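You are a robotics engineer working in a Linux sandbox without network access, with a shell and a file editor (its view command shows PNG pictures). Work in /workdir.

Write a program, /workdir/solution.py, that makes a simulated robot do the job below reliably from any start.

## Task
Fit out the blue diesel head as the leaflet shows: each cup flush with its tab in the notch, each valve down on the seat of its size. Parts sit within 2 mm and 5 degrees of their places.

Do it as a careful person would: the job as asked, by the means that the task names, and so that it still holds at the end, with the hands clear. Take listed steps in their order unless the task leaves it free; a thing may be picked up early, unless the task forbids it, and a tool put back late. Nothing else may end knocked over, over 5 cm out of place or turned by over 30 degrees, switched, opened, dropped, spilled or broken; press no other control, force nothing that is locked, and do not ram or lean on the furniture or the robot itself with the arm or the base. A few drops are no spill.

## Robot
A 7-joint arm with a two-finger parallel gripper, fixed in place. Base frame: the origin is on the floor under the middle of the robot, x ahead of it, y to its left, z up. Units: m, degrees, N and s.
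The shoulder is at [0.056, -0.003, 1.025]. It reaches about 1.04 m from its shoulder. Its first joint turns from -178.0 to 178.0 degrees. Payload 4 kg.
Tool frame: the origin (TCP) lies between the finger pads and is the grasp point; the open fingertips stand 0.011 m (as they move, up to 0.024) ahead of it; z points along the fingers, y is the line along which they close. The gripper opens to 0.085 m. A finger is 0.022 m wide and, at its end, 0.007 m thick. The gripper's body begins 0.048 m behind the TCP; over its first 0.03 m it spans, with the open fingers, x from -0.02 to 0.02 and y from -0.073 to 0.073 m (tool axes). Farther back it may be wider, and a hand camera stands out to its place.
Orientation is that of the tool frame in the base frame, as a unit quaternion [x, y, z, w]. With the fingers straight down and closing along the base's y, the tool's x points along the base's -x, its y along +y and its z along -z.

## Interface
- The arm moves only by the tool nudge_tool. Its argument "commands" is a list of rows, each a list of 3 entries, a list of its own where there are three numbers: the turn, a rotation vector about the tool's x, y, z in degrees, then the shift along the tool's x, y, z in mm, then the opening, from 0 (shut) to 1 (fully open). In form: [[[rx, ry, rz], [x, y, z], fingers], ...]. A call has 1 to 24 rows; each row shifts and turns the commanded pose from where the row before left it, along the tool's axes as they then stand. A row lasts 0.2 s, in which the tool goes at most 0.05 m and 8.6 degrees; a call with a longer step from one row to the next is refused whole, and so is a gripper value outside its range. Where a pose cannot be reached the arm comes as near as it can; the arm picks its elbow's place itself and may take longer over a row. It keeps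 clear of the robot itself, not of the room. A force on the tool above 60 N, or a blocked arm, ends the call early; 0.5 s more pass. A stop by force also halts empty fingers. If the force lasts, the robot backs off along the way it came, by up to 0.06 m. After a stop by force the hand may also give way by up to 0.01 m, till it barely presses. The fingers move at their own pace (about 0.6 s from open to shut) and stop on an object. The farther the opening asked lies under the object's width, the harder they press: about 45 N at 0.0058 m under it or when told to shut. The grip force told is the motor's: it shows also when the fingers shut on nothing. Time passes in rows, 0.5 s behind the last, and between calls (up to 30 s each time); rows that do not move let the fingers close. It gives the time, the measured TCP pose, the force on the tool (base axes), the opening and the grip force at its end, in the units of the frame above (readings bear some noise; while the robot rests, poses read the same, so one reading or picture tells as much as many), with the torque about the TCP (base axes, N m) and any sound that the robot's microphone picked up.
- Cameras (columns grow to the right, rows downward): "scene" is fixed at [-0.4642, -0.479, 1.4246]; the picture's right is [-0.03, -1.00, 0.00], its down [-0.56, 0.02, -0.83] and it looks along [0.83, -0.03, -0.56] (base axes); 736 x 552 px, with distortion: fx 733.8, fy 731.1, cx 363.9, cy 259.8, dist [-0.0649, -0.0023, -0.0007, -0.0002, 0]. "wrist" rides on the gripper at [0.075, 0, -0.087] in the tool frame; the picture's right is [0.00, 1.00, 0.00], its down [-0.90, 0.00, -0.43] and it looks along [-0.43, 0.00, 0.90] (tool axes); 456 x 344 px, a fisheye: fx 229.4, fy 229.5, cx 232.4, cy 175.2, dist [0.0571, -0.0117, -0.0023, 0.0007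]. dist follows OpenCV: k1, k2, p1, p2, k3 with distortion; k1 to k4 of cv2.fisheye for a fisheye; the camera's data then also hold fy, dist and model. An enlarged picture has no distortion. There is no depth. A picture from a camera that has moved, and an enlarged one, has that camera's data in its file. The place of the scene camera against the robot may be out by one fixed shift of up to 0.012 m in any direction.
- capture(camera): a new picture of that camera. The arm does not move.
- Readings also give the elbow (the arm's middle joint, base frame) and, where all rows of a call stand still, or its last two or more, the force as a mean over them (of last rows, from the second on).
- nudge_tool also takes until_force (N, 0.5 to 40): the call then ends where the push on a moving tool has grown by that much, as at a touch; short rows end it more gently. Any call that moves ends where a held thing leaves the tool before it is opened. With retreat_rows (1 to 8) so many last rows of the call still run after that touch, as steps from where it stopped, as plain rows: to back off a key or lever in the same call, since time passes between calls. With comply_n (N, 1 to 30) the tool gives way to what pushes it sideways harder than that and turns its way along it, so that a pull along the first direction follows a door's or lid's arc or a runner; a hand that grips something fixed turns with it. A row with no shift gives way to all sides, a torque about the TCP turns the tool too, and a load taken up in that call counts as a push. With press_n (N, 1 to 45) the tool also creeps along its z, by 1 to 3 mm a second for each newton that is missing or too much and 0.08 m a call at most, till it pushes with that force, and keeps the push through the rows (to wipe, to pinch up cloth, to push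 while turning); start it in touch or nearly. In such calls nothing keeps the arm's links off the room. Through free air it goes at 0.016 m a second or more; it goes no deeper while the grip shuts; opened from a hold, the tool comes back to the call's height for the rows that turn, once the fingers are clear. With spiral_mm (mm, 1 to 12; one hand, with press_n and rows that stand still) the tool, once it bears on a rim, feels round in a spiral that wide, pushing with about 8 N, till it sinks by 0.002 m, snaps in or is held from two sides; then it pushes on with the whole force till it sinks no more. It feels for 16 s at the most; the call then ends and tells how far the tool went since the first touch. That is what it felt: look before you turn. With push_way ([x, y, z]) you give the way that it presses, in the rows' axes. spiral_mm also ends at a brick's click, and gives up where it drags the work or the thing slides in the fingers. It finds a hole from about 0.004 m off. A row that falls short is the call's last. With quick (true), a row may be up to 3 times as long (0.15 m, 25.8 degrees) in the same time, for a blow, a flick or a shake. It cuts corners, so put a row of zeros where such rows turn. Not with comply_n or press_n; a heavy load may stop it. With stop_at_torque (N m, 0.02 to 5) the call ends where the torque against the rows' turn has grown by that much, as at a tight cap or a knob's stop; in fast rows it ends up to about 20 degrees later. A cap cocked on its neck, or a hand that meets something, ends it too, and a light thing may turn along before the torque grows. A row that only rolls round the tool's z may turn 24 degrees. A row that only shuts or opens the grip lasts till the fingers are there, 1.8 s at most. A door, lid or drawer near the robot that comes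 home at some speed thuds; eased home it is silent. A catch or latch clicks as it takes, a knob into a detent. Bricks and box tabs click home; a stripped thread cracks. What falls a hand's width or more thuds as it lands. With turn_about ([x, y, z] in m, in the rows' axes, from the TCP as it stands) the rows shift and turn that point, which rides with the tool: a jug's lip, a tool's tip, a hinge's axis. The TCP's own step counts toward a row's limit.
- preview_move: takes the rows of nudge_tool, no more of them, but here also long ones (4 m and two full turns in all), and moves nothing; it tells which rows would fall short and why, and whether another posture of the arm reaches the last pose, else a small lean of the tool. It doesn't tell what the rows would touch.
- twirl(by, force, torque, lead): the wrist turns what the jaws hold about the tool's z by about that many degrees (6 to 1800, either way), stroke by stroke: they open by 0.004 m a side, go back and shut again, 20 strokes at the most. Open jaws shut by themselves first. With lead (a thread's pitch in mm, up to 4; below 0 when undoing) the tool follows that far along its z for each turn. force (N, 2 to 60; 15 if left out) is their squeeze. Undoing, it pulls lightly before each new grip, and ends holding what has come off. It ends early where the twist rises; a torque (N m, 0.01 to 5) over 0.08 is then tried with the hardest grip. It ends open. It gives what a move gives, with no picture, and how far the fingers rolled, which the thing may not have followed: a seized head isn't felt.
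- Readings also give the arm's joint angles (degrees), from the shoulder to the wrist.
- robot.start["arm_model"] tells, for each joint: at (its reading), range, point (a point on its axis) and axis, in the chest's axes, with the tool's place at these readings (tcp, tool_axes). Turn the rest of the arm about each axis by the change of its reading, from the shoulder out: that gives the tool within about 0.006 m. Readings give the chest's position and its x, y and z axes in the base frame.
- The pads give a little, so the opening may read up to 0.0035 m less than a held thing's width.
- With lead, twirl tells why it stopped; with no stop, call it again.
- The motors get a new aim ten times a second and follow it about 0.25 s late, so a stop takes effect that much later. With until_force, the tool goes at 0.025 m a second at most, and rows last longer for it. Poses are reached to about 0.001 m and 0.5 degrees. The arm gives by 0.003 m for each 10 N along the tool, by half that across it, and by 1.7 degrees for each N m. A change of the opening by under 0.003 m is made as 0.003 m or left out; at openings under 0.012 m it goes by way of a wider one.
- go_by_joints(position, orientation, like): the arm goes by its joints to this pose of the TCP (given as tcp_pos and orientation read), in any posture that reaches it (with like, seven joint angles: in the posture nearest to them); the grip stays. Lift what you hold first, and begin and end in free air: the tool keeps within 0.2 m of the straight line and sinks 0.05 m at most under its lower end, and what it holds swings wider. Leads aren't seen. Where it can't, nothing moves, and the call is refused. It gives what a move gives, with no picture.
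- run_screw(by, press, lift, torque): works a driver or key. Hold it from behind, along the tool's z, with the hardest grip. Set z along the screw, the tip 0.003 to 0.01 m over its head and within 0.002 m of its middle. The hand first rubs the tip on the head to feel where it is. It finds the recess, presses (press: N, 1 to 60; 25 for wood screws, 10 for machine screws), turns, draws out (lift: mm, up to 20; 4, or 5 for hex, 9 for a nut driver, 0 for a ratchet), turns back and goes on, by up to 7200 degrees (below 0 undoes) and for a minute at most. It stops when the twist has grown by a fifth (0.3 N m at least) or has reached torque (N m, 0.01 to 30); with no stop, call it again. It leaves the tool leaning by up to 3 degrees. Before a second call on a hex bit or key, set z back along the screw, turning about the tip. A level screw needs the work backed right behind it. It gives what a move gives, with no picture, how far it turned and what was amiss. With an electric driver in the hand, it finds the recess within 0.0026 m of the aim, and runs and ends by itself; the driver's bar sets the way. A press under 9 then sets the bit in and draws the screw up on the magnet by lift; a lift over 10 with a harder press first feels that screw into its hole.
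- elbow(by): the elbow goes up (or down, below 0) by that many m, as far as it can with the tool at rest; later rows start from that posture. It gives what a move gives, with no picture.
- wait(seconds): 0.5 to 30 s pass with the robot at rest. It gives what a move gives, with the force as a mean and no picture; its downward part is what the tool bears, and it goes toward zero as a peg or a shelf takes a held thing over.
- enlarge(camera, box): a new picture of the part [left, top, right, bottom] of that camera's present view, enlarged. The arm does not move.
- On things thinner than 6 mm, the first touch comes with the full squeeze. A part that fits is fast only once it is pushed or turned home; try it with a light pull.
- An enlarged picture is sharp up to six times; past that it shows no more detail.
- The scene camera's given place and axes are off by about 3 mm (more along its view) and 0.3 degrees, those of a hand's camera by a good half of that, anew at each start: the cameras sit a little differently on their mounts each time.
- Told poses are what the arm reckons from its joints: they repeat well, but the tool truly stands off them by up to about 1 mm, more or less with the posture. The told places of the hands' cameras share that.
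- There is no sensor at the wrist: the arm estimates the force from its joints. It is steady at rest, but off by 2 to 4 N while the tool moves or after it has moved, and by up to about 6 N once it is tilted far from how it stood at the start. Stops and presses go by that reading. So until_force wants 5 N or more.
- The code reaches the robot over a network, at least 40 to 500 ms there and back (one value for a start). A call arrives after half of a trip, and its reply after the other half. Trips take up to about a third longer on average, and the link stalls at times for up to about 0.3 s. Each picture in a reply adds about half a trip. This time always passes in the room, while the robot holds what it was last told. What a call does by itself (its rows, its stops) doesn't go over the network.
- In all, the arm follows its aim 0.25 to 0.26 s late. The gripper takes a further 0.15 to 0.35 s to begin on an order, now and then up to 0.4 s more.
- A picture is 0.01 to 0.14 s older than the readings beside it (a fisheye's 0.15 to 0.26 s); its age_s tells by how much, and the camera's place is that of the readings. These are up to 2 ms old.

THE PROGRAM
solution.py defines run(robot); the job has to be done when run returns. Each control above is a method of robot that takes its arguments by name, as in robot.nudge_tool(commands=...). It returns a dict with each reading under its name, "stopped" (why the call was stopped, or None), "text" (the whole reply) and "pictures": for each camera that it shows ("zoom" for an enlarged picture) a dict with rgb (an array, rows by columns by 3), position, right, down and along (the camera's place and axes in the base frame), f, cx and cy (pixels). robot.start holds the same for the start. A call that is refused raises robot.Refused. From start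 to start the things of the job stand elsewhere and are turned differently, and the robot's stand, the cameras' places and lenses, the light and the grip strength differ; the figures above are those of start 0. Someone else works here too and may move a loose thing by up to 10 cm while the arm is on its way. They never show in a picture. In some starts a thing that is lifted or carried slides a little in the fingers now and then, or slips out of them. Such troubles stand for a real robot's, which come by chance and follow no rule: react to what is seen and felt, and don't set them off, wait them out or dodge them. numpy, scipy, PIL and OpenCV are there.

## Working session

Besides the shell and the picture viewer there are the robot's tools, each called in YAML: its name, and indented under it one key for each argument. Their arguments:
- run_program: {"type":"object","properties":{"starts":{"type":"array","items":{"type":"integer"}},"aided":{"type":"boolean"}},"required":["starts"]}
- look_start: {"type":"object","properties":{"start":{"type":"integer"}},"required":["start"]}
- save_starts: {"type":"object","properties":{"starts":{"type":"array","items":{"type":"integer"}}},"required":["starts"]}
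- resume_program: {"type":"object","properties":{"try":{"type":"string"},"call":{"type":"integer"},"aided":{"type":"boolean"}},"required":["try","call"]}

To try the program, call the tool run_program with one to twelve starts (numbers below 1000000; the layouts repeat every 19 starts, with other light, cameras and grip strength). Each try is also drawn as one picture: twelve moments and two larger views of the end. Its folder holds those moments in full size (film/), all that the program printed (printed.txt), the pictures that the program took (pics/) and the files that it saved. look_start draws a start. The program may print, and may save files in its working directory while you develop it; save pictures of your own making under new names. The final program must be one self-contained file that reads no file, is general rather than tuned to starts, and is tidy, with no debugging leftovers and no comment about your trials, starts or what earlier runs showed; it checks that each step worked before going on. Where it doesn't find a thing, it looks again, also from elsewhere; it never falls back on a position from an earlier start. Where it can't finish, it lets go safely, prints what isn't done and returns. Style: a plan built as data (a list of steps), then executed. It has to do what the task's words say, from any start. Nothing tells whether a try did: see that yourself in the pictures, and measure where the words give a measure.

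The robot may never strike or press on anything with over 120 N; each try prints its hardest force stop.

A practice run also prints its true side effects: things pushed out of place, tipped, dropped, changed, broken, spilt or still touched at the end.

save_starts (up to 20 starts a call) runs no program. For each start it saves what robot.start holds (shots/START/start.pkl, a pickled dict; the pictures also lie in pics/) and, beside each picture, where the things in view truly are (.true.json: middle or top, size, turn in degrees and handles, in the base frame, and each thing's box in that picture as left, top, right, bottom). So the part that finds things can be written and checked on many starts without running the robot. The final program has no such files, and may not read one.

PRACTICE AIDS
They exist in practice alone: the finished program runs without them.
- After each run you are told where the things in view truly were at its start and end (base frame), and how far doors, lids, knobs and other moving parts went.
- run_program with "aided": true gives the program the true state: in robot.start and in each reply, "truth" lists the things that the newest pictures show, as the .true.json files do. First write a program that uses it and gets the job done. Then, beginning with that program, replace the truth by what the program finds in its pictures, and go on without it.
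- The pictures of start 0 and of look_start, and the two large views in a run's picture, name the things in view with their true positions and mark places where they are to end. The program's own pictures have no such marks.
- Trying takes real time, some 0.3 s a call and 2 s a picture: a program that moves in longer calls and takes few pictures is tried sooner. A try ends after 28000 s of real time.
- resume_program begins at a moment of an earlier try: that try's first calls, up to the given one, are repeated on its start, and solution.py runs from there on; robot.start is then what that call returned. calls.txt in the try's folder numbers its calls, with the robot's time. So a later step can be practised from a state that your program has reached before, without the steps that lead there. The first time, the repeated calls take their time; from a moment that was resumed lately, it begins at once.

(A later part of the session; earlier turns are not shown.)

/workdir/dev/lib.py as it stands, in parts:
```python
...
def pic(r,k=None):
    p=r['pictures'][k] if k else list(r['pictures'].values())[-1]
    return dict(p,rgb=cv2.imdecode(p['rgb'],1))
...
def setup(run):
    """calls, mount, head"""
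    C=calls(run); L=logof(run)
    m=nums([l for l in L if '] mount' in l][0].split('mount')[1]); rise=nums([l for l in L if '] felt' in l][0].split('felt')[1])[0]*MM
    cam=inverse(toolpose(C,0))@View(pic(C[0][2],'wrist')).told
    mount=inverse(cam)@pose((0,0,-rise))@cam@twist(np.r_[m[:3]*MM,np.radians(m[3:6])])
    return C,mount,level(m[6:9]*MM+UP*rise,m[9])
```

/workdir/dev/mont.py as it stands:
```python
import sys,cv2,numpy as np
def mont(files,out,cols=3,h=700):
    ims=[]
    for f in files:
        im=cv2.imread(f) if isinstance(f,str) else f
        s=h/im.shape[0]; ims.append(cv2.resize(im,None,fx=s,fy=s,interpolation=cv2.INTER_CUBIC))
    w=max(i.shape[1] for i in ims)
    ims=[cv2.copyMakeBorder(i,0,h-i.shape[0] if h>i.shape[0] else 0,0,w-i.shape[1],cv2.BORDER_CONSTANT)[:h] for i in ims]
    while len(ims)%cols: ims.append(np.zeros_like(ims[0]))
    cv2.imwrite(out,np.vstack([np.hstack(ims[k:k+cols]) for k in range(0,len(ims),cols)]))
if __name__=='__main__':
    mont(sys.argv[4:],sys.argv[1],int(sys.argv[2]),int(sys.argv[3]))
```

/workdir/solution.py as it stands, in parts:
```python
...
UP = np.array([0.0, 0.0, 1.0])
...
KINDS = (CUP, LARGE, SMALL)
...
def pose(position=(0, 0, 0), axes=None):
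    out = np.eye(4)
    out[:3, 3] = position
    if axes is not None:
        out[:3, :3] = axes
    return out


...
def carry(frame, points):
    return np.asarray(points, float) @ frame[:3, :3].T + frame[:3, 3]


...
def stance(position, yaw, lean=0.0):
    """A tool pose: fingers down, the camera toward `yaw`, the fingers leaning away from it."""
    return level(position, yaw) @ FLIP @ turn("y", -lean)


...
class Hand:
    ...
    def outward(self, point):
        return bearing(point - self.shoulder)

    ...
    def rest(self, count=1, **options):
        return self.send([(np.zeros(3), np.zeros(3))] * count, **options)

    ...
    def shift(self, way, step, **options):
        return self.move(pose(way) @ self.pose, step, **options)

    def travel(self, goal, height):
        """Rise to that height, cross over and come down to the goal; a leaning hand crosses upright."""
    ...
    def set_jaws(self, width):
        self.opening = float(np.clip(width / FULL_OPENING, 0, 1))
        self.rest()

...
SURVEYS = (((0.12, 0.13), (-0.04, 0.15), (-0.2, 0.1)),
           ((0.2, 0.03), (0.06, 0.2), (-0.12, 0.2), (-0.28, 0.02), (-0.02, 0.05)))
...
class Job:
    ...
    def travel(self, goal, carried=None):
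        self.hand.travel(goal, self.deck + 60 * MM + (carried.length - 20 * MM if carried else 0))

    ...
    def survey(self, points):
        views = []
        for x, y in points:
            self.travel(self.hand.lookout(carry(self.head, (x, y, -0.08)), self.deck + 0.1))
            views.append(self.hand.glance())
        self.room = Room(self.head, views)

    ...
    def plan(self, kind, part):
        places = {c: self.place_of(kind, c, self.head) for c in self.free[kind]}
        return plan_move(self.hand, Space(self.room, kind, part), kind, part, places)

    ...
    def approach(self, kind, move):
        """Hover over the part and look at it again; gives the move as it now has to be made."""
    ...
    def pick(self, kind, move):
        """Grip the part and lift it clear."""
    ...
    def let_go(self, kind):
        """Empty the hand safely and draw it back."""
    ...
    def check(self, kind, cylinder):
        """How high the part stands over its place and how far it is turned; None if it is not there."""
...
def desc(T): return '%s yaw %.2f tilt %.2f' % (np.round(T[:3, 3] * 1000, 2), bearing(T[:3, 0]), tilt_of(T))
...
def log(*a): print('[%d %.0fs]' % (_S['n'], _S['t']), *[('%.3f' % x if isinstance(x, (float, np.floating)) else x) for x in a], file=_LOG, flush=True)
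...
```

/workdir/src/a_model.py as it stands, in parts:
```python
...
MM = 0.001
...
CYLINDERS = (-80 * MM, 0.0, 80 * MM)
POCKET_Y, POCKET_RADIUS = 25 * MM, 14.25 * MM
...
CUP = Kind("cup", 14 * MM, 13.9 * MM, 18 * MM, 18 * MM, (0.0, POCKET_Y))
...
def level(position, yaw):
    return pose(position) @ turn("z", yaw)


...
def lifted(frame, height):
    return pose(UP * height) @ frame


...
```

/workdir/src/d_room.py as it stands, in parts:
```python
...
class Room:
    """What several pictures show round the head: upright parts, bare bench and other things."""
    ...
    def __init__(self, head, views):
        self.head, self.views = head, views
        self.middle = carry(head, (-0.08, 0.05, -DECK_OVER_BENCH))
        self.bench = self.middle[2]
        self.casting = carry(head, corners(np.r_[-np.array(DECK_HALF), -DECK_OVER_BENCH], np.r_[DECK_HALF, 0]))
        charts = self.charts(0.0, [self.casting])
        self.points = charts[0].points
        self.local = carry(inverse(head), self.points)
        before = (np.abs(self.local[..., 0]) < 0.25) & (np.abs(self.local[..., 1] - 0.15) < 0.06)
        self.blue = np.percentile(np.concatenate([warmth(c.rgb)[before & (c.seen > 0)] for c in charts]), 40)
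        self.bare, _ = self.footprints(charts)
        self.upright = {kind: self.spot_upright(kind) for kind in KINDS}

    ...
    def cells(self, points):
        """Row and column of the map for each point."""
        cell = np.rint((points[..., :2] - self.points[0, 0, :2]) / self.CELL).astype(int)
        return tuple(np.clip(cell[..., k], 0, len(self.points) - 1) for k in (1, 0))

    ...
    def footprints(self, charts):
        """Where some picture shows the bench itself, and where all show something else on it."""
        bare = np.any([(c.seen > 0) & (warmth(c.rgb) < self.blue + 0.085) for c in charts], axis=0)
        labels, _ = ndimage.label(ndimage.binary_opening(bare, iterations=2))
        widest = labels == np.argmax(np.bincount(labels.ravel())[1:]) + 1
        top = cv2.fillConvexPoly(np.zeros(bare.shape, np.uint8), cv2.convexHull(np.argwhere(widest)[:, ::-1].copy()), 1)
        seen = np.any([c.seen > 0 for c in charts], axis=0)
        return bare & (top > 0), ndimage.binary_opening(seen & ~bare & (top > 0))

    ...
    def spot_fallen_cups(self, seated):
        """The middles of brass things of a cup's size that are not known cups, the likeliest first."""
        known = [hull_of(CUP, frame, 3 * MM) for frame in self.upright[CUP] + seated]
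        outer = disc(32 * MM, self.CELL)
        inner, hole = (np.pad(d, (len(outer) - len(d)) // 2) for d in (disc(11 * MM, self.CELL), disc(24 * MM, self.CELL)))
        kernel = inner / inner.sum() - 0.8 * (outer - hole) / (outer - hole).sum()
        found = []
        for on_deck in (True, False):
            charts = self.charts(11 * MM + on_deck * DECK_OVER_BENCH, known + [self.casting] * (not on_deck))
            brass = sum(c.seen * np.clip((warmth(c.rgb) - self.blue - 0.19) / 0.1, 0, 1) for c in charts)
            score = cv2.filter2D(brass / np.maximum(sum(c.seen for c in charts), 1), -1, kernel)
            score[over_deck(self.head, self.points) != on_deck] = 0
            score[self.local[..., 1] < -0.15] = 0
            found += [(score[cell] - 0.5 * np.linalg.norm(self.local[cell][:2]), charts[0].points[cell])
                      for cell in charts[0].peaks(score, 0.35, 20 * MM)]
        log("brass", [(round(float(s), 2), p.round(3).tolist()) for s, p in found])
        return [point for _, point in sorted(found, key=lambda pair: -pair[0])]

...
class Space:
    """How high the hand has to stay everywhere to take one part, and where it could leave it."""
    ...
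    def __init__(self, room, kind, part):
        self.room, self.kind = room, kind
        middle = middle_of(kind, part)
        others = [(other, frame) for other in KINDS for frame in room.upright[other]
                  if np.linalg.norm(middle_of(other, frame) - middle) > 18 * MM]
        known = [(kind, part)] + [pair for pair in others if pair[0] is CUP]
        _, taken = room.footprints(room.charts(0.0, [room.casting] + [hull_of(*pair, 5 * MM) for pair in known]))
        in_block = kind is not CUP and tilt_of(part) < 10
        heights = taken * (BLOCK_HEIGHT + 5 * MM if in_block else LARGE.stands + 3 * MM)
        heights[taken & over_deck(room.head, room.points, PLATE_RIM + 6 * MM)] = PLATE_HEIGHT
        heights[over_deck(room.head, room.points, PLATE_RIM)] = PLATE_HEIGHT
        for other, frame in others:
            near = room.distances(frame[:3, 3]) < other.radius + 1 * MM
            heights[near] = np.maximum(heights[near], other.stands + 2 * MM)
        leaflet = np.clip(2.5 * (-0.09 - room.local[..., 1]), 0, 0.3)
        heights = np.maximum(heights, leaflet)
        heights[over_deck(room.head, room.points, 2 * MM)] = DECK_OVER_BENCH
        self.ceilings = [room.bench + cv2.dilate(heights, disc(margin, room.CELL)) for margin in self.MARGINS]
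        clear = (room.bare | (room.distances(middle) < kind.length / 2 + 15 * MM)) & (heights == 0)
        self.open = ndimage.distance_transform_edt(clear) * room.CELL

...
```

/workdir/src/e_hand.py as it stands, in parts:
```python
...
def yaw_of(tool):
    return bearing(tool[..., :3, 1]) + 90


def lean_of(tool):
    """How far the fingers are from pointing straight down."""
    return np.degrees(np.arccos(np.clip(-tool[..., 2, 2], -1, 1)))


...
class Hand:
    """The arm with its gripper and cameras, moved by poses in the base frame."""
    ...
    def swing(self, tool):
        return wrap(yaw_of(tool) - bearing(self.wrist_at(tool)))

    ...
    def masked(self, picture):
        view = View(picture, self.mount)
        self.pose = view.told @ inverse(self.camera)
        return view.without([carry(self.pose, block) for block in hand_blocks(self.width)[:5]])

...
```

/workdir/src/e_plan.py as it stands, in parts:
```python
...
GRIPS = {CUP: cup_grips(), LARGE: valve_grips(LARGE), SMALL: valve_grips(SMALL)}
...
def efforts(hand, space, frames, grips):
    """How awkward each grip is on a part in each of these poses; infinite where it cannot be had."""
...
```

```bash
cd /workdir; cut -c1-230 runs/016_start0/log.txt | head -120
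```

```text
[0 0s] rough head [ 322.21 -622.64  855.  ] yaw 44.00 tilt 0.00 0.801
[2 9s] head [ 323.96 -619.03  853.78] yaw 45.14 tilt 0.26 0.983
[4 12s] cal [ 325.05 -619.11  853.8 ] yaw 45.18 tilt 0.27 0.986
[6 15s] cal [ 322.18 -619.67  854.34] yaw 45.13 tilt 0.16 0.997
[8 18s] cal [ 322.22 -622.49  854.56] yaw 45.10 tilt 0.05 1.000
[10 21s] cal [ 322.91 -620.25  854.21] yaw 45.18 tilt 0.08 0.990
[12 25s] cal [ 324.2  -618.68  854.18] yaw 45.20 tilt 0.25 0.985
[12 25s] mount [-1.8   1.86 -0.78] [-0.12 -0.05  0.16] [ 324.44 -621.07  855.99] yaw 45.00 tilt 0.14 [ 0.6 -0.2 -0.5  0.5  0.2  0.6 -0.5  0.3 -0.1 -0.2 -0.2 -0.6 -0.3  0.3  0.4  0.3 -0.1 -1.2  0.3 -0.6  0.4 -0.8  0.2  0.6 -0.2  0.
[15 34s] felt -1.190 [0.7, -0.1, 1.1] True
[22 42s] upright cup [ 208.46 -567.85  757.82] yaw 180.00 tilt 0.00 0.959
[22 42s] upright cup [ 157.8  -618.33  757.82] yaw 120.00 tilt 0.00 0.953
[22 42s] upright cup [ 138.18 -785.66  757.82] yaw -160.00 tilt 0.00 0.935
[22 42s] upright large valve [ 329.17 -446.8   843.82] yaw 0.00 tilt 0.00 0.950
[22 42s] upright large valve [ 335.42 -369.89  843.82] yaw 0.00 tilt 0.00 0.932
[22 42s] upright large valve [ 252.52 -442.2   843.82] yaw 0.00 tilt 0.00 0.911
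[22 42s] upright small valve [ 293.45 -405.65  843.82] yaw 0.00 tilt 0.00 0.888
[22 42s] upright small valve [ 287.01 -482.83  843.82] yaw 0.00 tilt 0.00 0.751
[22 42s] upright small valve [ 371.18 -411.09  843.82] yaw 0.00 tilt 0.00 0.740
[22 42s] plan [ 208.46 -567.85  757.82] yaw 180.00 tilt 0.00 cost 5.847 3.153 grip 52 lean 24.000 swing -97.720 0
[22 42s] plan [ 157.8  -618.33  757.82] yaw 120.00 tilt 0.00 cost 2.025 1.056 grip 77 lean 8.000 swing -144.595 0
[22 42s] plan [ 138.18 -785.66  757.82] yaw -160.00 tilt 0.00 cost 86.374 3.470 grip 91 lean 24.000 swing -60.049 336
[24 52s] measure cup [ 157.94 -617.67  757.82] yaw 116.73 tilt 0.00 0.892 0.991 [0.14 0.66 0.  ] TRUE [0.156, -0.616, 0.749] yaw -154.0 tilt 0 top 0.758
[29 58s] top in hand [ 0.61  0.57  0.   -0.    0.    0.11] 0.956
[29 58s] gripped 0.028 [-0.9, -0.8, 2.9] [ 0.03 -0.41 14.72] [ 158.2  -617.63  757.67] TRUE [0.157, -0.615, 0.749] yaw -154.0 tilt 0 top 0.758
[32 63s] top in hand [ 0.   -0.01 -0.   -0.    0.   -0.63] 0.971
[32 63s] free in hand [ 0.04  0.02  0.02 -0.17  0.13 -0.15] 0.984
[32 63s] in hand [ 0.06 -0.43 14.7 ] [ 251.78 -659.27  886.24] yaw 135.06 tilt 0.37 TRUE [0.25, -0.658, 0.878] yaw -135.0 tilt 0 top 0.887
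[33 63s] head here [-0.   -0.12 -0.12] [ 324.44 -621.19  854.68] yaw 44.96 tilt 0.13 1.000
[37 70s] first True 4.898 [0.1, -0.6, 0.8] [-0.65  0.12 -4.9 ] TRUE [0.249, -0.658, 0.859] yaw -135.0 tilt 0 top 0.868
[38 71s] down 2.244 11.821 [1.0, 0.4, 0.0] TRUE [0.249, -0.658, 0.858] yaw -135.0 tilt 0 top 0.867
[43 77s] head here [ 0.32 -0.52  0.5 ] [ 324.76 -621.59  855.3 ] yaw 44.98 tilt 0.07 0.985
[44 77s] check cup 0 [ 0.38 -0.3  -0.79] 3.713 0.976 1.000 TRUE [0.248, -0.658, 0.846] yaw -131.0 tilt 0 top 0.855
[47 83s] press [-0.4, -1.4, 5.2] -0.300 TRUE [0.248, -0.658, 0.846] yaw -131.0 tilt 0 top 0.855 146.031
[48 85s] turned -7.213 [-2.1, 1.2, 7.8] TRUE [0.248, -0.659, 0.846] yaw -135.0 tilt 0 top 0.855 139.035
[50 87s] head here [ 0.45 -0.94  1.06] [ 324.89 -622.01  855.86] yaw 45.01 tilt 0.05 0.946
[51 87s] check cup 0 [ 0.43  0.16 -1.43] 0.105 0.998 1.000 TRUE [0.248, -0.659, 0.846] yaw -135.0 tilt 0 top 0.855
[57 95s] upright cup [ 208.72 -568.97  757.82] yaw 180.00 tilt 0.00 0.959
[57 95s] upright cup [ 137.39 -786.32  757.82] yaw -160.00 tilt 0.00 0.928
[57 95s] upright large valve [ 330.25 -446.8   843.82] yaw 0.00 tilt 0.00 0.950
[57 95s] upright large valve [ 335.41 -370.44  843.82] yaw 0.00 tilt 0.00 0.922
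[57 95s] upright large valve [ 252.65 -441.36  843.82] yaw 0.00 tilt 0.00 0.894
[57 95s] upright small valve [ 294.46 -405.98  843.82] yaw 0.00 tilt 0.00 0.875
[57 95s] upright small valve [ 288.34 -482.49  843.82] yaw 0.00 tilt 0.00 0.755
[57 95s] upright small valve [ 370.95 -411.38  843.82] yaw 0.00 tilt 0.00 0.726
[57 95s] plan [ 208.72 -568.97  757.82] yaw 180.00 tilt 0.00 cost 7.491 3.074 grip 6 lean 16.000 swing -134.400 0
[57 95s] plan [ 137.39 -786.32  757.82] yaw -160.00 tilt 0.00 cost 86.355 3.470 grip 91 lean 24.000 swing -59.975 336
[59 105s] measure cup [ 209.16 -569.1   757.82] yaw -176.99 tilt 0.00 0.848 0.976 [ 0.44 -0.13  0.  ] TRUE [0.206, -0.569, 0.749] yaw -86.0 tilt 0 top 0.758
[63 110s] top in hand [ 1.15 -0.03  0.   -0.    0.    0.18] 0.945
[63 110s] gripped 0.028 [-0.8, -0.3, 1.0] [ 1.1  -0.31 15.89] [ 209.24 -568.44  757.74] TRUE [0.207, -0.568, 0.749] yaw -86.0 tilt 0 top 0.758
[65 113s] NOTE nudge_tool ['stopped in row 5: the held thing left the tool; the commanded pose is now the measured one']
[65 113s] TROUBLE the arm was stopped on its way: stopped in row 5: the held thing left the tool; the commanded pose is now the measured one
[69 118s] head here [ 0.31 -0.36  0.11] [ 324.75 -621.42  854.91] yaw 44.97 tilt 0.09 1.000
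[70 118s] check cup 2 [-0.11 -0.09 -0.09] 3.192 0.544 0.013 TRUE [0.287, -0.482, 0.795] yaw -139.0 tilt 0 top 0.844
[76 126s] upright cup [ 195.62 -566.77  757.82] yaw 180.00 tilt 0.00 0.959
[76 126s] upright cup [ 137.42 -785.52  757.82] yaw -160.00 tilt 0.00 0.934
[76 126s] upright large valve [ 329.4  -446.9   843.82] yaw 0.00 tilt 0.00 0.951
[76 126s] upright large valve [ 335.24 -370.14  843.82] yaw 0.00 tilt 0.00 0.922
[76 126s] upright large valve [ 251.8  -441.47  843.82] yaw 0.00 tilt 0.00 0.908
[76 126s] upright small valve [ 293.61 -405.6   843.82] yaw 0.00 tilt 0.00 0.870
[76 126s] upright small valve [ 287.5  -482.59  843.82] yaw 0.00 tilt 0.00 0.759
[76 126s] upright small valve [ 370.7  -410.99  843.82] yaw 0.00 tilt 0.00 0.733
[76 126s] plan [ 195.62 -566.77  757.82] yaw 180.00 tilt 0.00 cost 4.126 2.204 grip 60 lean 16.000 swing -94.642 0
[76 126s] plan [ 137.42 -785.52  757.82] yaw -160.00 tilt 0.00 cost 86.633 3.470 grip 91 lean 24.000 swing -59.992 336
[78 136s] measure cup [ 196.38 -566.68  757.82] yaw -179.41 tilt 0.00 0.839 0.962 [0.76 0.08 0.  ] TRUE [0.194, -0.567, 0.749] yaw -89.0 tilt 0 top 0.758
[82 141s] top in hand [ 0.93 -0.06  0.   -0.    0.    0.02] 0.974
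[82 141s] gripped 0.028 [0.7, 0.6, 1.3] [ 1.05 -0.43 15.59] [ 196.07 -566.73  757.57] TRUE [0.194, -0.567, 0.749] yaw -89.0 tilt 0 top 0.758
[85 147s] top in hand [ 0.   -0.03  0.01  0.    0.   -0.12] 0.965
[85 147s] free in hand [ 0.23 -0.03  0.21 -0.17  0.06 -0.1 ] 0.966
[85 147s] in hand [ 1.21 -0.41 15.32] [ 308.36 -603.55  886.69] yaw 134.82 tilt 0.30 TRUE [0.307, -0.601, 0.878] yaw -135.0 tilt 0 top 0.887
[86 147s] head here [-0.18 -0.41 -0.27] [ 324.26 -621.48  854.53] yaw 44.94 tilt 0.11 1.000
[92 156s] first False 1.249 [-0.5, -0.2, 0.3] [-0.43 -0.09 -1.25] TRUE [0.305, -0.602, 0.862] yaw -135.0 tilt 0 top 0.871
[93 158s] spiral 6.639 [1.2, -1.5, 1.4] [-0.81  0.54 -6.64] stopped in row 4: it sank and bears again, or is held from two sides; the commanded pose is now the measured one
[93 158s] down 0.092 11.138 [1.2, -1.5, 1.4] TRUE [0.305, -0.601, 0.857] yaw -134.0 tilt 0 top 0.866
[98 164s] head here [ 0.74 -0.07 -0.24] [ 325.18 -621.14  854.56] yaw 44.97 tilt 0.13 0.958
[99 164s] check cup 1 [0.21 0.22 0.24] 1.073 0.997 1.000 TRUE [0.305, -0.601, 0.846] yaw -134.0 tilt 0 top 0.855
[105 172s] upright cup [ 138.3  -786.69  757.82] yaw -160.00 tilt 0.00 0.934
[105 172s] upright large valve [ 329.27 -446.95  843.82] yaw 0.00 tilt 0.00 0.949
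[105 172s] upright large valve [ 335.43 -370.    843.82] yaw 0.00 tilt 0.00 0.925
[105 172s] upright large valve [ 252.49 -442.29  843.82] yaw 0.00 tilt 0.00 0.913
[105 172s] upright small valve [ 293.61 -405.63  843.82] yaw 0.00 tilt 0.00 0.865
[105 172s] upright small valve [ 287.39 -482.63  843.82] yaw 0.00 tilt 0.00 0.766
[105 172s] upright small valve [ 371.05 -411.05  843.82] yaw 0.00 tilt 0.00 0.733
[105 172s] plan [ 138.3  -786.69  757.82] yaw -160.00 tilt 0.00 cost 87.643 3.470 grip 91 lean 24.000 swing -60.038 336
[108 185s] measure cup [ 137.47 -786.46  757.82] yaw -157.90 tilt 0.00 0.925 0.993 [-0.83  0.24  0.  ] TRUE [0.136, -0.787, 0.749] yaw -68.0 tilt 0 top 0.758
[111 190s] gripped 0.028 [-1.9, -0.2, 1.0] [-0.52 -0.03 16.64] [ 137.47 -786.46  757.82] TRUE [0.137, -0.787, 0.749] yaw -68.0 tilt 0 top 0.758
[114 201s] set down [ 154.64 -574.89  757.94] yaw -149.95 tilt 0.24 for [ 154.93 -574.5   757.82] yaw -150.00 tilt 0.00 [-1.4, -0.2, -0.4] 0.028 TRUE [0.154, -0.576, 0.749] yaw -60.0 tilt 0 top 0.758
[117 205s] left TRUE [0.154, -0.576, 0.749] yaw -60.0 tilt 0 top 0.758
[123 215s] upright cup [ 155.76 -574.6   757.82] yaw -150.00 tilt 0.00 0.958
[123 215s] upright large valve [ 330.18 -446.64  843.82] yaw 0.00 tilt 0.00 0.931
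[123 215s] upright large valve [ 336.15 -369.59  843.82] yaw 0.00 tilt 0.00 0.924
[123 215s] upright large valve [ 252.92 -442.    843.82] yaw 0.00 tilt 0.00 0.920
[123 215s] upright small valve [ 294.24 -405.29  843.82] yaw 0.00 tilt 0.00 0.880
[123 215s] upright small valve [ 288.46 -482.95  843.82] yaw 0.00 tilt 0.00 0.757
[123 215s] upright small valve [ 371.85 -410.72  843.82] yaw 0.00 tilt 0.00 0.729
[123 215s] plan [ 155.76 -574.6   757.82] yaw -150.00 tilt 0.00 cost 1.085 0.735 grip 76 lean 0.000 swing -57.463 0
[125 226s] measure cup [ 155.89 -575.01  757.82] yaw -150.05 tilt 0.00 0.969 1.000 [ 0.13 -0.41  0.  ] TRUE [0.154, -0.576, 0.749] yaw -60.0 tilt 0 top 0.758
[132 234s] top in hand [ 0.19  0.88  0.   -0.    0.    0.12] 0.984
[132 234s] gripped 0.028 [-0.8, 1.6, 1.9] [ 0.38 -0.39 13.89] [ 156.73 -576.33  758.08] TRUE [0.155, -0.577, 0.749] yaw -60.0 tilt 0 top 0.758
[135 241s] top in hand [ 0.   -0.01  0.01 -0.   -0.   -0.23] 0.965
[135 241s] free in hand [ 0.05 -0.01  0.09 -0.02 -0.01 -0.23] 0.963
[135 241s] in hand [ 0.43 -0.38 13.8 ] [ 364.21 -547.76  887.38] yaw 134.66 tilt 0.20 TRUE [0.362, -0.546, 0.878] yaw -135.0 tilt 0 top 0.887
[136 241s] head here [-0.01 -0.11  0.17] [ 324.43 -621.18  854.97] yaw 45.00 tilt 0.17 0.992
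[139 247s] first True 6.350 [-2.4, 0.3, -0.2] [-0.5  -0.13 -6.35] TRUE [0.362, -0.545, 0.858] yaw -134.0 tilt 0 top 0.867
[139 247s] down 1.686 12.005 [-2.4, 0.3, -0.2] TRUE [0.362, -0.545, 0.858] yaw -134.0 tilt 0 top 0.867
[144 253s] head here [ 0.38 -0.1  -0.17] [ 324.82 -621.16  854.63] yaw 44.96 tilt 0.11 0.991
[145 253s] check cup 2 [0.04 0.12 0.42] 4.542 0.949 1.000 TRUE [0.361, -0.545, 0.846] yaw -131.0 tilt 0 top 0.855
[149 260s] press [-0.2, 2.4, 0.7] -0.300 TRUE [0.361, -0.545, 0.846] yaw -131.0 tilt 0 top 0.855 159.134
[150 262s] turned -8.042 [-0.4, 2.1, 7.9] TRUE [0.362, -0.545, 0.846] yaw -131.0 tilt 0 top 0.855 151.038
[152 264s] head here [ 0.31 -0.27 -0.05] [ 324.75 -621.34  854.75] yaw 44.98 tilt 0.09 0.977
[153 264s] check cup 2 [-0.16  0.1   0.34] 3.824 0.955 1.000 TRUE [0.362, -0.545, 0.846] yaw -131.0 tilt 0 top 0.855
[156 270s] press [-0.9, -0.6, 1.2] -0.200 TRUE [0.362, -0.545, 0.846] yaw -131.0 tilt 0 top 0.855 159.021
[157 272s] turned -9.324 [-0.3, -1.3, 6.5] TRUE [0.362, -0.545, 0.846] yaw -132.0 tilt 0 top 0.855 149.731
[159 274s] head here [ 0.45 -0.55  0.01] [ 324.9  -621.61  854.81] yaw 44.98 tilt 0.10 0.986
[160 274s] check cup 2 [ 0.05 -0.04  0.11] 2.749 0.990 1.000 TRUE [0.362, -0.545, 0.846] yaw -132.0 tilt 0 top 0.855
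[166 282s] upright large valve [ 329.46 -446.76  843.82] yaw 0.00 tilt 0.00 0.938
[166 282s] upright large valve [ 335.43 -370.84  843.82] yaw 0.00 tilt 0.00 0.923
[166 282s] upright large valve [ 252.85 -442.12  843.82] yaw 0.00 tilt 0.00 0.917
[166 282s] upright small valve [ 293.71 -406.38  843.82] yaw 0.00 tilt 0.00 0.869
[166 282s] upright small valve [ 287.67 -483.13  843.82] yaw 0.00 tilt 0.00 0.741
[166 282s] upright small valve [ 370.97 -411.01  843.82] yaw 0.00 tilt 0.00 0.736
```

```bash
cd /workdir; grep -v "upright\|head here\|in hand" runs/016_start0/log.txt | tail -n +52 | cut -c1-200 | grep -E "plan|check|first|tip|TROUBLE|!" | tail -70
```

```text
[160 274s] check cup 2 [ 0.05 -0.04  0.11] 2.749 0.990 1.000 TRUE [0.362, -0.545, 0.846] yaw -132.0 tilt 0 top 0.855
[166 282s] plan [ 329.46 -446.76  843.82] yaw 0.00 tilt 0.00 cost 7.151 7.151 grip 0 lean 20.000 swing -109.923 0
[166 282s] plan [ 335.43 -370.84  843.82] yaw 0.00 tilt 0.00 cost 7.066 7.066 grip 0 lean 20.000 swing -131.576 0
[166 282s] plan [ 252.85 -442.12  843.82] yaw 0.00 tilt 0.00 cost 7.277 7.277 grip 0 lean 20.000 swing -152.699 0
[178 306s] tip [ 0.01 -0.    0.  ] 0.977
[183 314s] first True 9.527 [-0.6, -1.1, 0.3] [  0.13  -0.73 -27.53] TRUE [0.291, -0.674, 0.877] yaw -164.0 tilt 1 top 0.926
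[190 324s] check large valve 0 [-0.07  0.21 -0.43] 0.000 0.709 0.129 TRUE [0.29, -0.674, 0.806] yaw -159.0 tilt 0 top 0.855
[196 332s] plan [ 328.91 -446.98  843.82] yaw 0.00 tilt 0.00 cost 7.151 7.151 grip 0 lean 20.000 swing -109.852 0
[196 332s] plan [ 252.38 -442.35  843.82] yaw 0.00 tilt 0.00 cost 7.276 7.276 grip 0 lean 20.000 swing -152.623 0
[209 356s] tip [-0.51  0.12 -0.  ] 0.970
[215 365s] first True 10.018 [-0.9, 0.3, 0.0] [  0.37  -0.31 -28.02] TRUE [0.348, -0.618, 0.876] yaw -168.0 tilt 1 top 0.926
[222 374s] check large valve 1 [ 0.04  0.1  -0.07] 0.000 0.757 0.131 TRUE [0.347, -0.617, 0.806] yaw -173.0 tilt 0 top 0.855
[228 381s] plan [ 252.37 -441.78  843.82] yaw 0.00 tilt 0.00 cost 7.854 7.854 grip 1 lean 26.000 swing -150.411 0
[240 403s] tip [ 0.19 -0.1  -0.  ] 0.975
[248 415s] first True 9.136 [-2.3, -1.4, 1.0] [ -0.12   0.12 -27.14] TRUE [0.404, -0.561, 0.877] yaw -120.0 tilt 0 top 0.926
[255 425s] check large valve 2 [0.01 0.1  0.33] 0.000 0.786 0.159 TRUE [0.403, -0.561, 0.806] yaw -123.0 tilt 0 top 0.855
[261 432s] plan [ 294.36 -405.95  843.82] yaw 0.00 tilt 0.00 cost 2.010 2.010 grip 0 lean 20.000 swing -124.041 0
[261 432s] plan [ 287.37 -482.87  843.82] yaw 0.00 tilt 0.00 cost 2.048 2.048 grip 0 lean 20.000 swing -120.185 0
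[261 432s] plan [ 371.28 -411.39  843.82] yaw 0.00 tilt 0.00 cost 2.084 2.084 grip 0 lean 20.000 swing -133.406 0
[272 454s] tip [ 0.21  0.26 -0.  ] 0.937
[279 465s] first True 8.298 [-3.6, -0.5, 0.6] [ -0.36  -0.43 -26.3 ] TRUE [0.264, -0.702, 0.878] yaw -179.0 tilt 1 top 0.928
[286 475s] check small valve 0 [-0.02 -0.11  0.26] 0.000 0.622 0.060 TRUE [0.263, -0.702, 0.806] yaw -178.0 tilt 0 top 0.855
[292 482s] plan [ 287.46 -482.79  843.82] yaw 0.00 tilt 0.00 cost 2.048 2.048 grip 0 lean 20.000 swing -120.198 0
[292 482s] plan [ 370.1  -410.46  843.82] yaw 0.00 tilt 0.00 cost 2.083 2.083 grip 0 lean 20.000 swing -133.327 0
[303 503s] tip [-0.49  0.02  0.  ] 0.932
[311 515s] first True 9.804 [-0.2, -0.3, 0.3] [  0.49  -0.98 -27.8 ] TRUE [0.32, -0.645, 0.877] yaw -160.0 tilt 1 top 0.926
[318 524s] check small valve 1 [-0.02 -0.17  0.5 ] -0.000 0.717 0.017 TRUE [0.319, -0.645, 0.806] yaw -164.0 tilt 0 top 0.855
[324 532s] plan [ 371.7  -410.77  843.82] yaw 0.00 tilt 0.00 cost 2.085 2.085 grip 0 lean 20.000 swing -133.494 0
[335 554s] tip [-0.4   0.05  0.  ] 0.938
[340 563s] first True 8.491 [-2.4, 1.8, 0.4] [ -0.5   -0.16 -26.49] TRUE [0.376, -0.588, 0.878] yaw -154.0 tilt 0 top 0.927
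[347 572s] check small valve 2 [ 0.03 -0.11  0.25] -0.000 0.716 0.018 TRUE [0.376, -0.589, 0.806] yaw -156.0 tilt 0 top 0.855
[350 575s] check cup 0 [ 0.54 -0.34 -1.51] 1.226 0.992 1.000 TRUE [0.248, -0.659, 0.846] yaw -135.0 tilt 0 top 0.855
[353 576s] check large valve 0 [0.09 0.03 0.03] 0.000 0.823 0.135 TRUE [0.291, -0.674, 0.806] yaw -159.0 tilt 0 top 0.855
[356 578s] check small valve 0 [-0.02  0.01 -0.06] -0.000 0.579 0.045 TRUE [0.263, -0.702, 0.806] yaw -178.0 tilt 0 top 0.855
[359 580s] check cup 1 [ 0.08 -0.37  0.92] 2.261 0.987 1.000 TRUE [0.305, -0.601, 0.846] yaw -134.0 tilt 0 top 0.855
[362 582s] check large valve 1 [ 0.09 -0.04 -0.15] -0.000 0.756 0.135 TRUE [0.347, -0.617, 0.806] yaw -173.0 tilt 0 top 0.855
[365 583s] check small valve 1 [ 0.02  0.13 -0.09] -0.000 0.722 0.014 TRUE [0.319, -0.645, 0.806] yaw -164.0 tilt 0 top 0.855
[368 585s] check cup 2 [-0.12  0.2   1.82] 3.461 0.971 0.994 TRUE [0.362, -0.545, 0.846] yaw -132.0 tilt 0 top 0.855
[376 596s] check cup 2 [-0.05 -0.04  0.24] 0.200 0.998 1.000 TRUE [0.362, -0.545, 0.846] yaw -135.0 tilt 0 top 0.855
[379 598s] check large valve 2 [-0.05  0.05  0.38] -0.000 0.709 0.126 TRUE [0.403, -0.561, 0.806] yaw -123.0 tilt 0 top 0.855
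[382 600s] check small valve 2 [ 0.04 -0.01 -0.22] -0.000 0.687 0.028 TRUE [0.376, -0.589, 0.806] yaw -156.0 tilt 0 top 0.855
```

```bash
cd /workdir/dev; cat > t42.py <<'EOF'
from lib import *
def load(run,ns):
    C,mount,head=setup(run)
    class R: start=dict(C[0][2],pictures={k:pic(C[0][2],k) for k in ('scene','wrist')})
    hand=Hand(R); hand.mount=mount
    views=[]
    for n in ns:
        hand.width=[c[2]['width'] for c in C[:n] if 'width' in c[2]][-1]
        views.append(hand.masked(pic(C[n][2])))
    return C,hand,head,views
def mapimg(room,sp,pts=None,k=3):
    h=np.clip((sp.ceilings[0]-room.bench)*2000,0,255)
    im=np.dstack([room.bare*120,h,np.clip(sp.open*2500,0,255)]).astype(np.uint8)
    im=cv2.resize(im,None,fx=k,fy=k,interpolation=cv2.INTER_NEAREST)
    if pts is not None:
        r,c=room.cells(pts)
        for p,rr,cc in zip(pts,r,c):
            n=sum(p[2]<ce[rr,cc]+1*MM for ce in sp.ceilings)
            cv2.circle(im,(int(cc*k+1),int(rr*k+1)),2 if n else 1,(0,0,255) if n else (255,255,255),-1)
    return im[::-1]
if __name__=='__main__':
    C,hand,head,views=load(sys.argv[1],map(int,sys.argv[2:]))
    room=Room(head,views)
    part=room.upright[CUP][-1]
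    sp=Space(room,CUP,part)
    G=[g for g in GRIPS[CUP] if g.final]
    t=efforts(hand,sp,[part],G)[0]; p=efforts(hand,sp,[lifted(head@level((CYLINDERS[c],POCKET_Y,0),90),14*MM) for c in range(3)],G)
    for g,a,b in zip(G,t,p.T):
        T=part@g.tool
        if np.isfinite(a) or np.isfinite(b).any(): print('yaw %.0f lean %.0f swing %.0f'%(yaw_of(T),lean_of(T)*np.sign(g.tool[2,0]),hand.swing(T)),round(a,1),np.round(b,1))
    cv2.imwrite('/workdir/pics/a.jpg',mapimg(room,sp))
EOF
python3 t42.py 016_start0 101 103 105 2>&1 | grep -v upright | awk 'NR%3==1' | head -70
```

```text
yaw 164 lean 0 swing -112 inf [inf inf 2.8]
yaw 164 lean -24 swing -102 inf [inf inf 5.2]
yaw 188 lean -32 swing -75 inf [3.5 inf inf]
yaw 194 lean -16 swing -75 inf [1.9 inf inf]
yaw 200 lean 8 swing -79 inf [inf 1.1 inf]
yaw 200 lean -16 swing -70 inf [1.8 1.9 inf]
yaw 206 lean 8 swing -73 inf [inf 1.1 1.1]
yaw 206 lean -16 swing -64 inf [1.8 1.8 1.9]
yaw 212 lean 8 swing -67 inf [inf 1.  1.1]
yaw 212 lean -16 swing -58 inf [1.7 1.8 1.8]
yaw 218 lean 8 swing -61 inf [inf  1.  1.]
yaw 218 lean -16 swing -53 inf [1.6 1.7 1.8]
yaw 224 lean 24 swing -60 3.0 [inf inf inf]
yaw 224 lean 0 swing -52 inf [0.  0.1 0.2]
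yaw 224 lean -24 swing -45 inf [2.5 2.4 2.5]
yaw 230 lean 16 swing -51 inf [inf inf 1.7]
yaw 230 lean -8 swing -43 inf [0.9 0.8 0.9]
yaw 230 lean -32 swing -38 inf [3.4 3.3 3.2]
yaw 236 lean 8 swing -42 inf [inf 0.8 0.9]
yaw 236 lean -16 swing -36 inf [1.8 1.7 1.6]
yaw -16 lean 32 swing 81 inf [4.4 4.3 4.2]
yaw -16 lean 8 swing 71 inf [2.  1.9 1.8]
yaw -10 lean 32 swing 87 inf [4.4 4.4 4.3]
yaw -10 lean 8 swing 78 inf [2.  2.  1.9]
yaw -4 lean 32 swing 93 inf [4.5 4.4 4.3]
yaw -4 lean 8 swing 84 inf [2.1 2.  2. ]
yaw 2 lean 32 swing 99 inf [4.6 4.5 4.4]
yaw 2 lean 8 swing 90 inf [2.2 2.1 2. ]
yaw 8 lean 32 swing 105 inf [4.7 4.6 4.5]
yaw 8 lean 8 swing 96 inf [2.2 2.2 2.1]
yaw 14 lean 32 swing 110 inf [4.8 4.7 4.6]
yaw 14 lean 8 swing 102 inf [2.3 2.2 2.2]
yaw 20 lean 32 swing 116 inf [4.8 4.8 4.7]
yaw 20 lean 8 swing 107 inf [2.4 2.3 2.2]
yaw 26 lean 32 swing 121 inf [4.9 4.8 4.7]
yaw 26 lean 8 swing 113 inf [2.4 2.4 2.3]
yaw 32 lean 32 swing 126 inf [5.  4.9 4.8]
yaw 32 lean 8 swing 119 inf [2.5 2.4 2.4]
yaw 38 lean 32 swing 132 inf [5.  5.  4.9]
yaw 38 lean 8 swing 125 inf [2.5 2.5 2.4]
yaw 44 lean 32 swing 137 inf [5.1 5.1 5. ]
yaw 44 lean 8 swing 131 inf [2.6 2.5 2.5]
yaw 44 lean -16 swing 123 inf [inf inf 3.2]
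yaw 50 lean 16 swing 139 inf [3.5 3.4 3.4]
yaw 50 lean -8 swing 132 inf [inf 2.5 2.5]
yaw 56 lean 24 swing 146 inf [4.4 4.3 4.3]
yaw 56 lean 0 swing 140 inf [1.9 1.8 1.8]
```

View /workdir/pics/a.jpg

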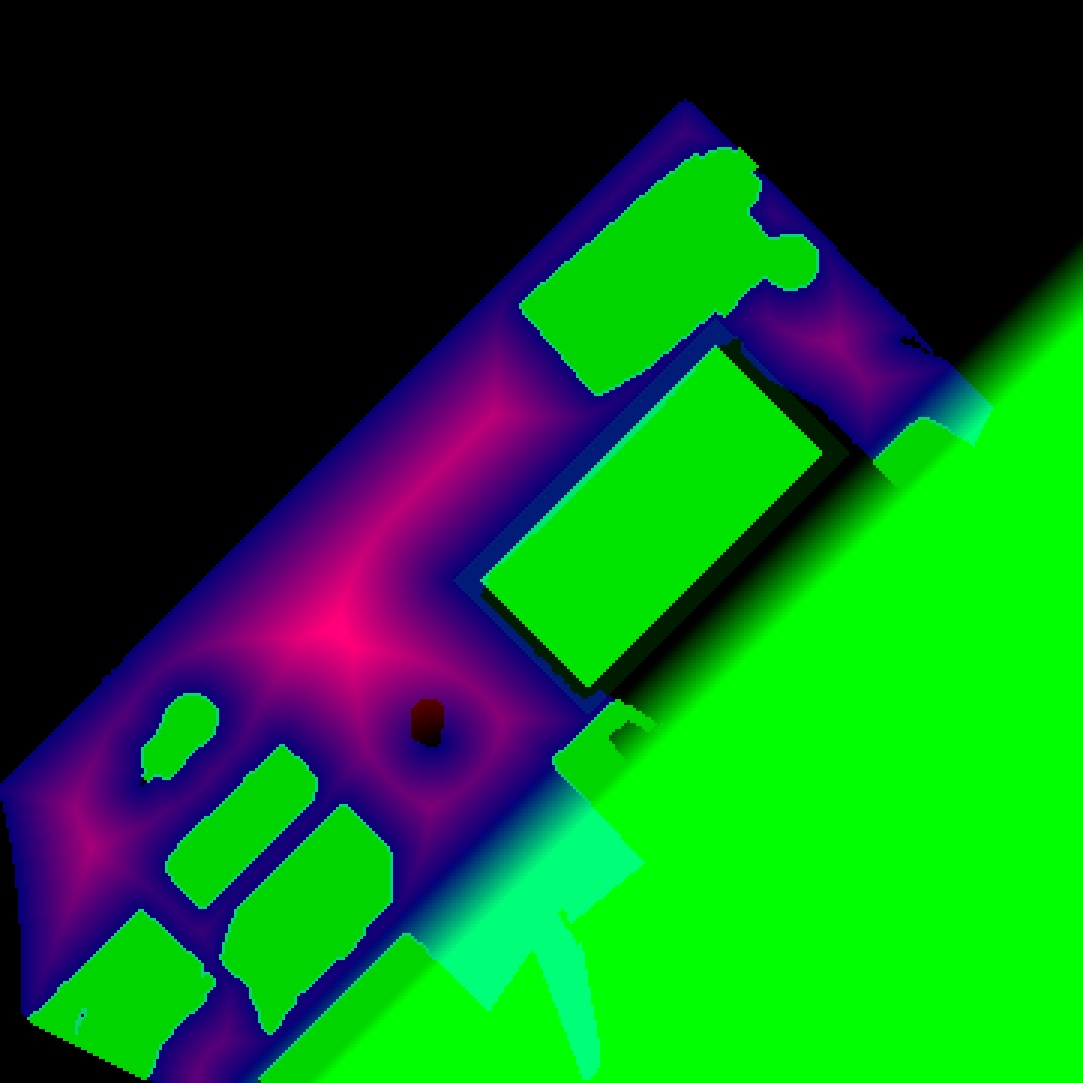

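```bash
cd /workdir/dev; cat > t43.py <<'EOF'
from t42 import *
C,hand,head,views=load(sys.argv[1],map(int,sys.argv[2:]))
ims=[cv2.resize(v.rgb[:,:,::-1].astype(np.uint8),None,fx=1.5,fy=1.5) for v in views]
cv2.imwrite('/workdir/pics/a.jpg',np.vstack([np.hstack(ims[:2]),np.hstack([ims[-1],ims[-1]*0])]))
EOF
python3 t43.py 014_start17 18 30 33; grep -n "" ../runs/014_start17/calls.txt | sed -n 14,40p | cut -c1-150
```

```text
14:14 36.5 s nudge_tool
15:15 41.9 s nudge_tool
16:16 43.6 s nudge_tool
17:17 47.2 s nudge_tool
18:18 47.7 s capture
19:19 49.8 s enlarge
20:20 54.5 s nudge_tool
21:21 55.0 s enlarge
22:22 57.0 s nudge_tool
23:23 59.4 s nudge_tool
24:24 60.8 s nudge_tool
25:25 62.6 s nudge_tool
26:26 63.2 s enlarge
27:27 65.7 s nudge_tool
28:28 68.9 s nudge_tool
29:29 70.7 s nudge_tool
30:30 71.4 s capture
31:31 72.2 s capture
32:32 74.5 s nudge_tool
33:33 75.0 s capture
34:34 77.4 s enlarge
35:35 81.4 s nudge_tool
36:36 81.9 s enlarge
37:37 83.9 s nudge_tool
38:38 86.3 s nudge_tool
39:39 87.7 s nudge_tool
40:40 89.4 s nudge_tool
```

View /workdir/pics/a.jpg

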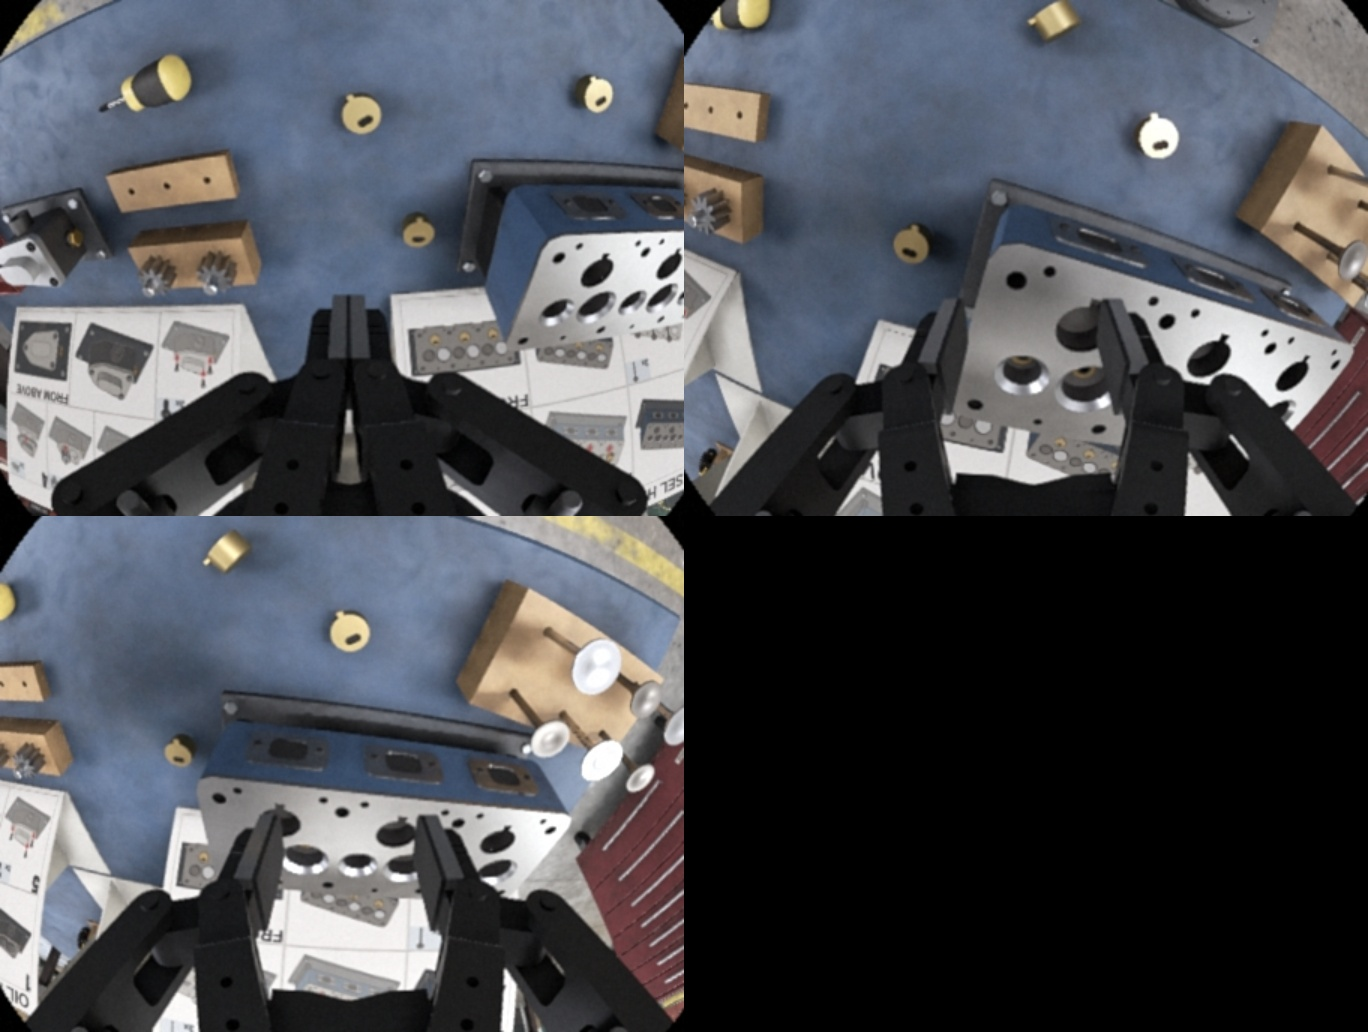

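```bash
cd /workdir; python3 - <<'EOF'
import re
p='src/d_room.py'; s=open(p).read()
s=s.replace('''        self.bare, _ = self.footprints(charts)
''','''        self.bare, _, self.top = self.footprints(charts)
''')
s=s.replace('''        """Where some picture shows the bench itself, and where all show something else on it."""''','''        """Where some picture shows the bench itself, where all show something on it, and its extent."""''')
s=s.replace('''        return bare & (top > 0), ndimage.binary_opening(seen & ~bare & (top > 0))''','''        return bare & (top > 0), ndimage.binary_opening(seen & ~bare & (top > 0)), top > 0''')
s=s.replace('''        _, taken = room.footprints(''','''        _, taken, _ = room.footprints(''')
s=s.replace('''            score[self.local[..., 1] < -0.15] = 0
''','''            score[(self.local[..., 1] < -0.15) | ~self.top] = 0
''')
open(p,'w').write(s)
EOF
cat > dev/exp_drop.py <<'EOF'

def tumble(job, kind, seed):
    hand = job.hand
    rng = np.random.default_rng(int(abs(job.robot.start["pictures"]["scene"]["f"]) * 1000) + seed)
    for _ in range(4):
        try:
            job.survey(SURVEYS[0])
            parts = job.room.upright[kind]
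            if not parts: return
            part = parts[rng.integers(len(parts))]
            move = job.approach(kind, job.plan(kind, part))
            job.pick(kind, move)
            at = hand.pose[:3, 3].copy()
            if kind is not CUP or rng.random() < 0.5:
                at = carry(job.head, (rng.uniform(-0.2, -0.06), rng.uniform(0.13, 0.17), 0))
            at[2] = job.room.bench + (rng.uniform(0.07, 0.11) if kind is CUP else 0.16)
            if kind is CUP and np.linalg.norm(at[:2]) > 0.72: at[:2] *= 0.72 / np.linalg.norm(at[:2])
            job.travel(stance(at, hand.outward(at) + rng.uniform(-150, -130), rng.uniform(0, 1) * 0 + (lean_of(hand.pose) > 90) + TILT(rng)), kind)
            hand.set_jaws(0.06); job.held = None
            hand.rest(5)
            hand.shift(UP * 0.04, 0.02)
            log("TUMBLED", desc(hand.pose))
            return
        except Trouble as t:
            log("TROUBLE in tumble", t); job.let_go(kind)
def TILT(rng): return rng.uniform(40, 52)
def empties(job):
    for c in range(3):
        for kind in KINDS: job.check(kind, c)
PLAN = PLAN[:3] + [("empties", empties, ())] + [step for n in range(2) for step in (("tumble", tumble, (CUP, n)), ("fit", Job.fit, (CUP,)))]
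EOF
cat src/[a-z]_*.py dev/exp_drop.py > solution.py
```

```text
(no output)
```

run_program:
  starts: [2,3]
  aided: true

```text
start 2: the program ran to its end; ended at 793 s after 437 calls; force stops 0; side effects: none; picture: runs/017_start2/film.png
truly, at the start (base frame, m): large intake valve middle [0.36, -0.432, 0.795], turned -137.0 degrees; small exhaust valve middle [0.4, -0.395, 0.795], turned -137.0 degrees; precombustion cup middle [0.243, -0.532, 0.749], turned -79.0 degrees; large intake valve middle [0.363, -0.355, 0.795], turned -137.0 degrees; small exhaust valve middle [0.32, -0.47, 0.795], turned -137.0 degrees; precombustion cup middle [0.201, -0.573, 0.749], turned -130.0 degrees; large intake valve middle [0.283, -0.431, 0.795], turned -137.0 degrees; small exhaust valve middle [0.323, -0.393, 0.795], turned -137.0 degrees; precombustion cup middle [0.16, -0.739, 0.749], turned -80.0 degrees
truly, at the end (base frame, m): large intake valve middle [0.36, -0.432, 0.795], turned -137.0 degrees; small exhaust valve middle [0.4, -0.395, 0.795], turned -137.0 degrees; precombustion cup middle [0.305, -0.602, 0.846], turned -133.0 degrees; large intake valve middle [0.363, -0.355, 0.795], turned -137.0 degrees; small exhaust valve middle [0.32, -0.47, 0.795], turned -137.0 degrees; precombustion cup middle [0.248, -0.659, 0.846], turned -132.0 degrees; large intake valve middle [0.283, -0.431, 0.795], turned -137.0 degrees; small exhaust valve middle [0.323, -0.393, 0.795], turned -137.0 degrees; precombustion cup middle [0.159, -0.811, 0.753], turned 29.0 degrees; leaflet middle [0.472, -0.734, 0.873], turned -136.0 degrees; valve block middle [0.342, -0.413, 0.76], turned -137.0 degrees; new gear middle [0.066, -0.903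, 0.778], turned -135.0 degrees
cup: it is not where it was seen; trying again
cup: it is not where it was seen; trying again
cup: it is not where it was seen; trying again
cup: it is not where it was seen; trying again
All cups and valves are fitted.

start 3: the program ran to its end; ended at 488 s after 277 calls; force stops 0; side effects: none; picture: runs/017_start3/film.png
truly, at the start (base frame, m): large intake valve middle [0.325, -0.438, 0.795], turned -133.0 degrees; small exhaust valve middle [0.362, -0.397, 0.795], turned -133.0 degrees; precombustion cup middle [0.18, -0.526, 0.749], turned -81.0 degrees; large intake valve middle [0.323, -0.361, 0.795], turned -133.0 degrees; small exhaust valve middle [0.287, -0.478, 0.795], turned -133.0 degrees; precombustion cup middle [0.119, -0.568, 0.749], turned -144.0 degrees; large intake valve middle [0.248, -0.441, 0.795], turned -133.0 degrees; small exhaust valve middle [0.285, -0.401, 0.795], turned -133.0 degrees; precombustion cup middle [0.097, -0.677, 0.749], turned -42.0 degrees; valve block middle [0.305, -0.419, 0.76], turned -133.0 degrees
truly, at the end (base frame, m): large intake valve middle [0.325, -0.438, 0.795], turned -133.0 degrees; small exhaust valve middle [0.362, -0.397, 0.795], turned -133.0 degrees; precombustion cup middle [0.111, -0.597, 0.756], turned 60.0 degrees; large intake valve middle [0.323, -0.361, 0.795], turned -133.0 degrees; small exhaust valve middle [0.287, -0.478, 0.795], turned -133.0 degrees; precombustion cup middle [0.248, -0.658, 0.846], turned -135.0 degrees; large intake valve middle [0.248, -0.441, 0.795], turned -133.0 degrees; small exhaust valve middle [0.285, -0.401, 0.795], turned -133.0 degrees; precombustion cup middle [0.305, -0.602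, 0.846], turned -134.0 degrees; leaflet middle [0.485, -0.724, 0.873], turned -136.0 degrees; valve block middle [0.305, -0.419, 0.76], turned -133.0 degrees; new gear middle [0.066, -0.903, 0.778], turned -135.0 degrees
All cups and valves are fitted.
```

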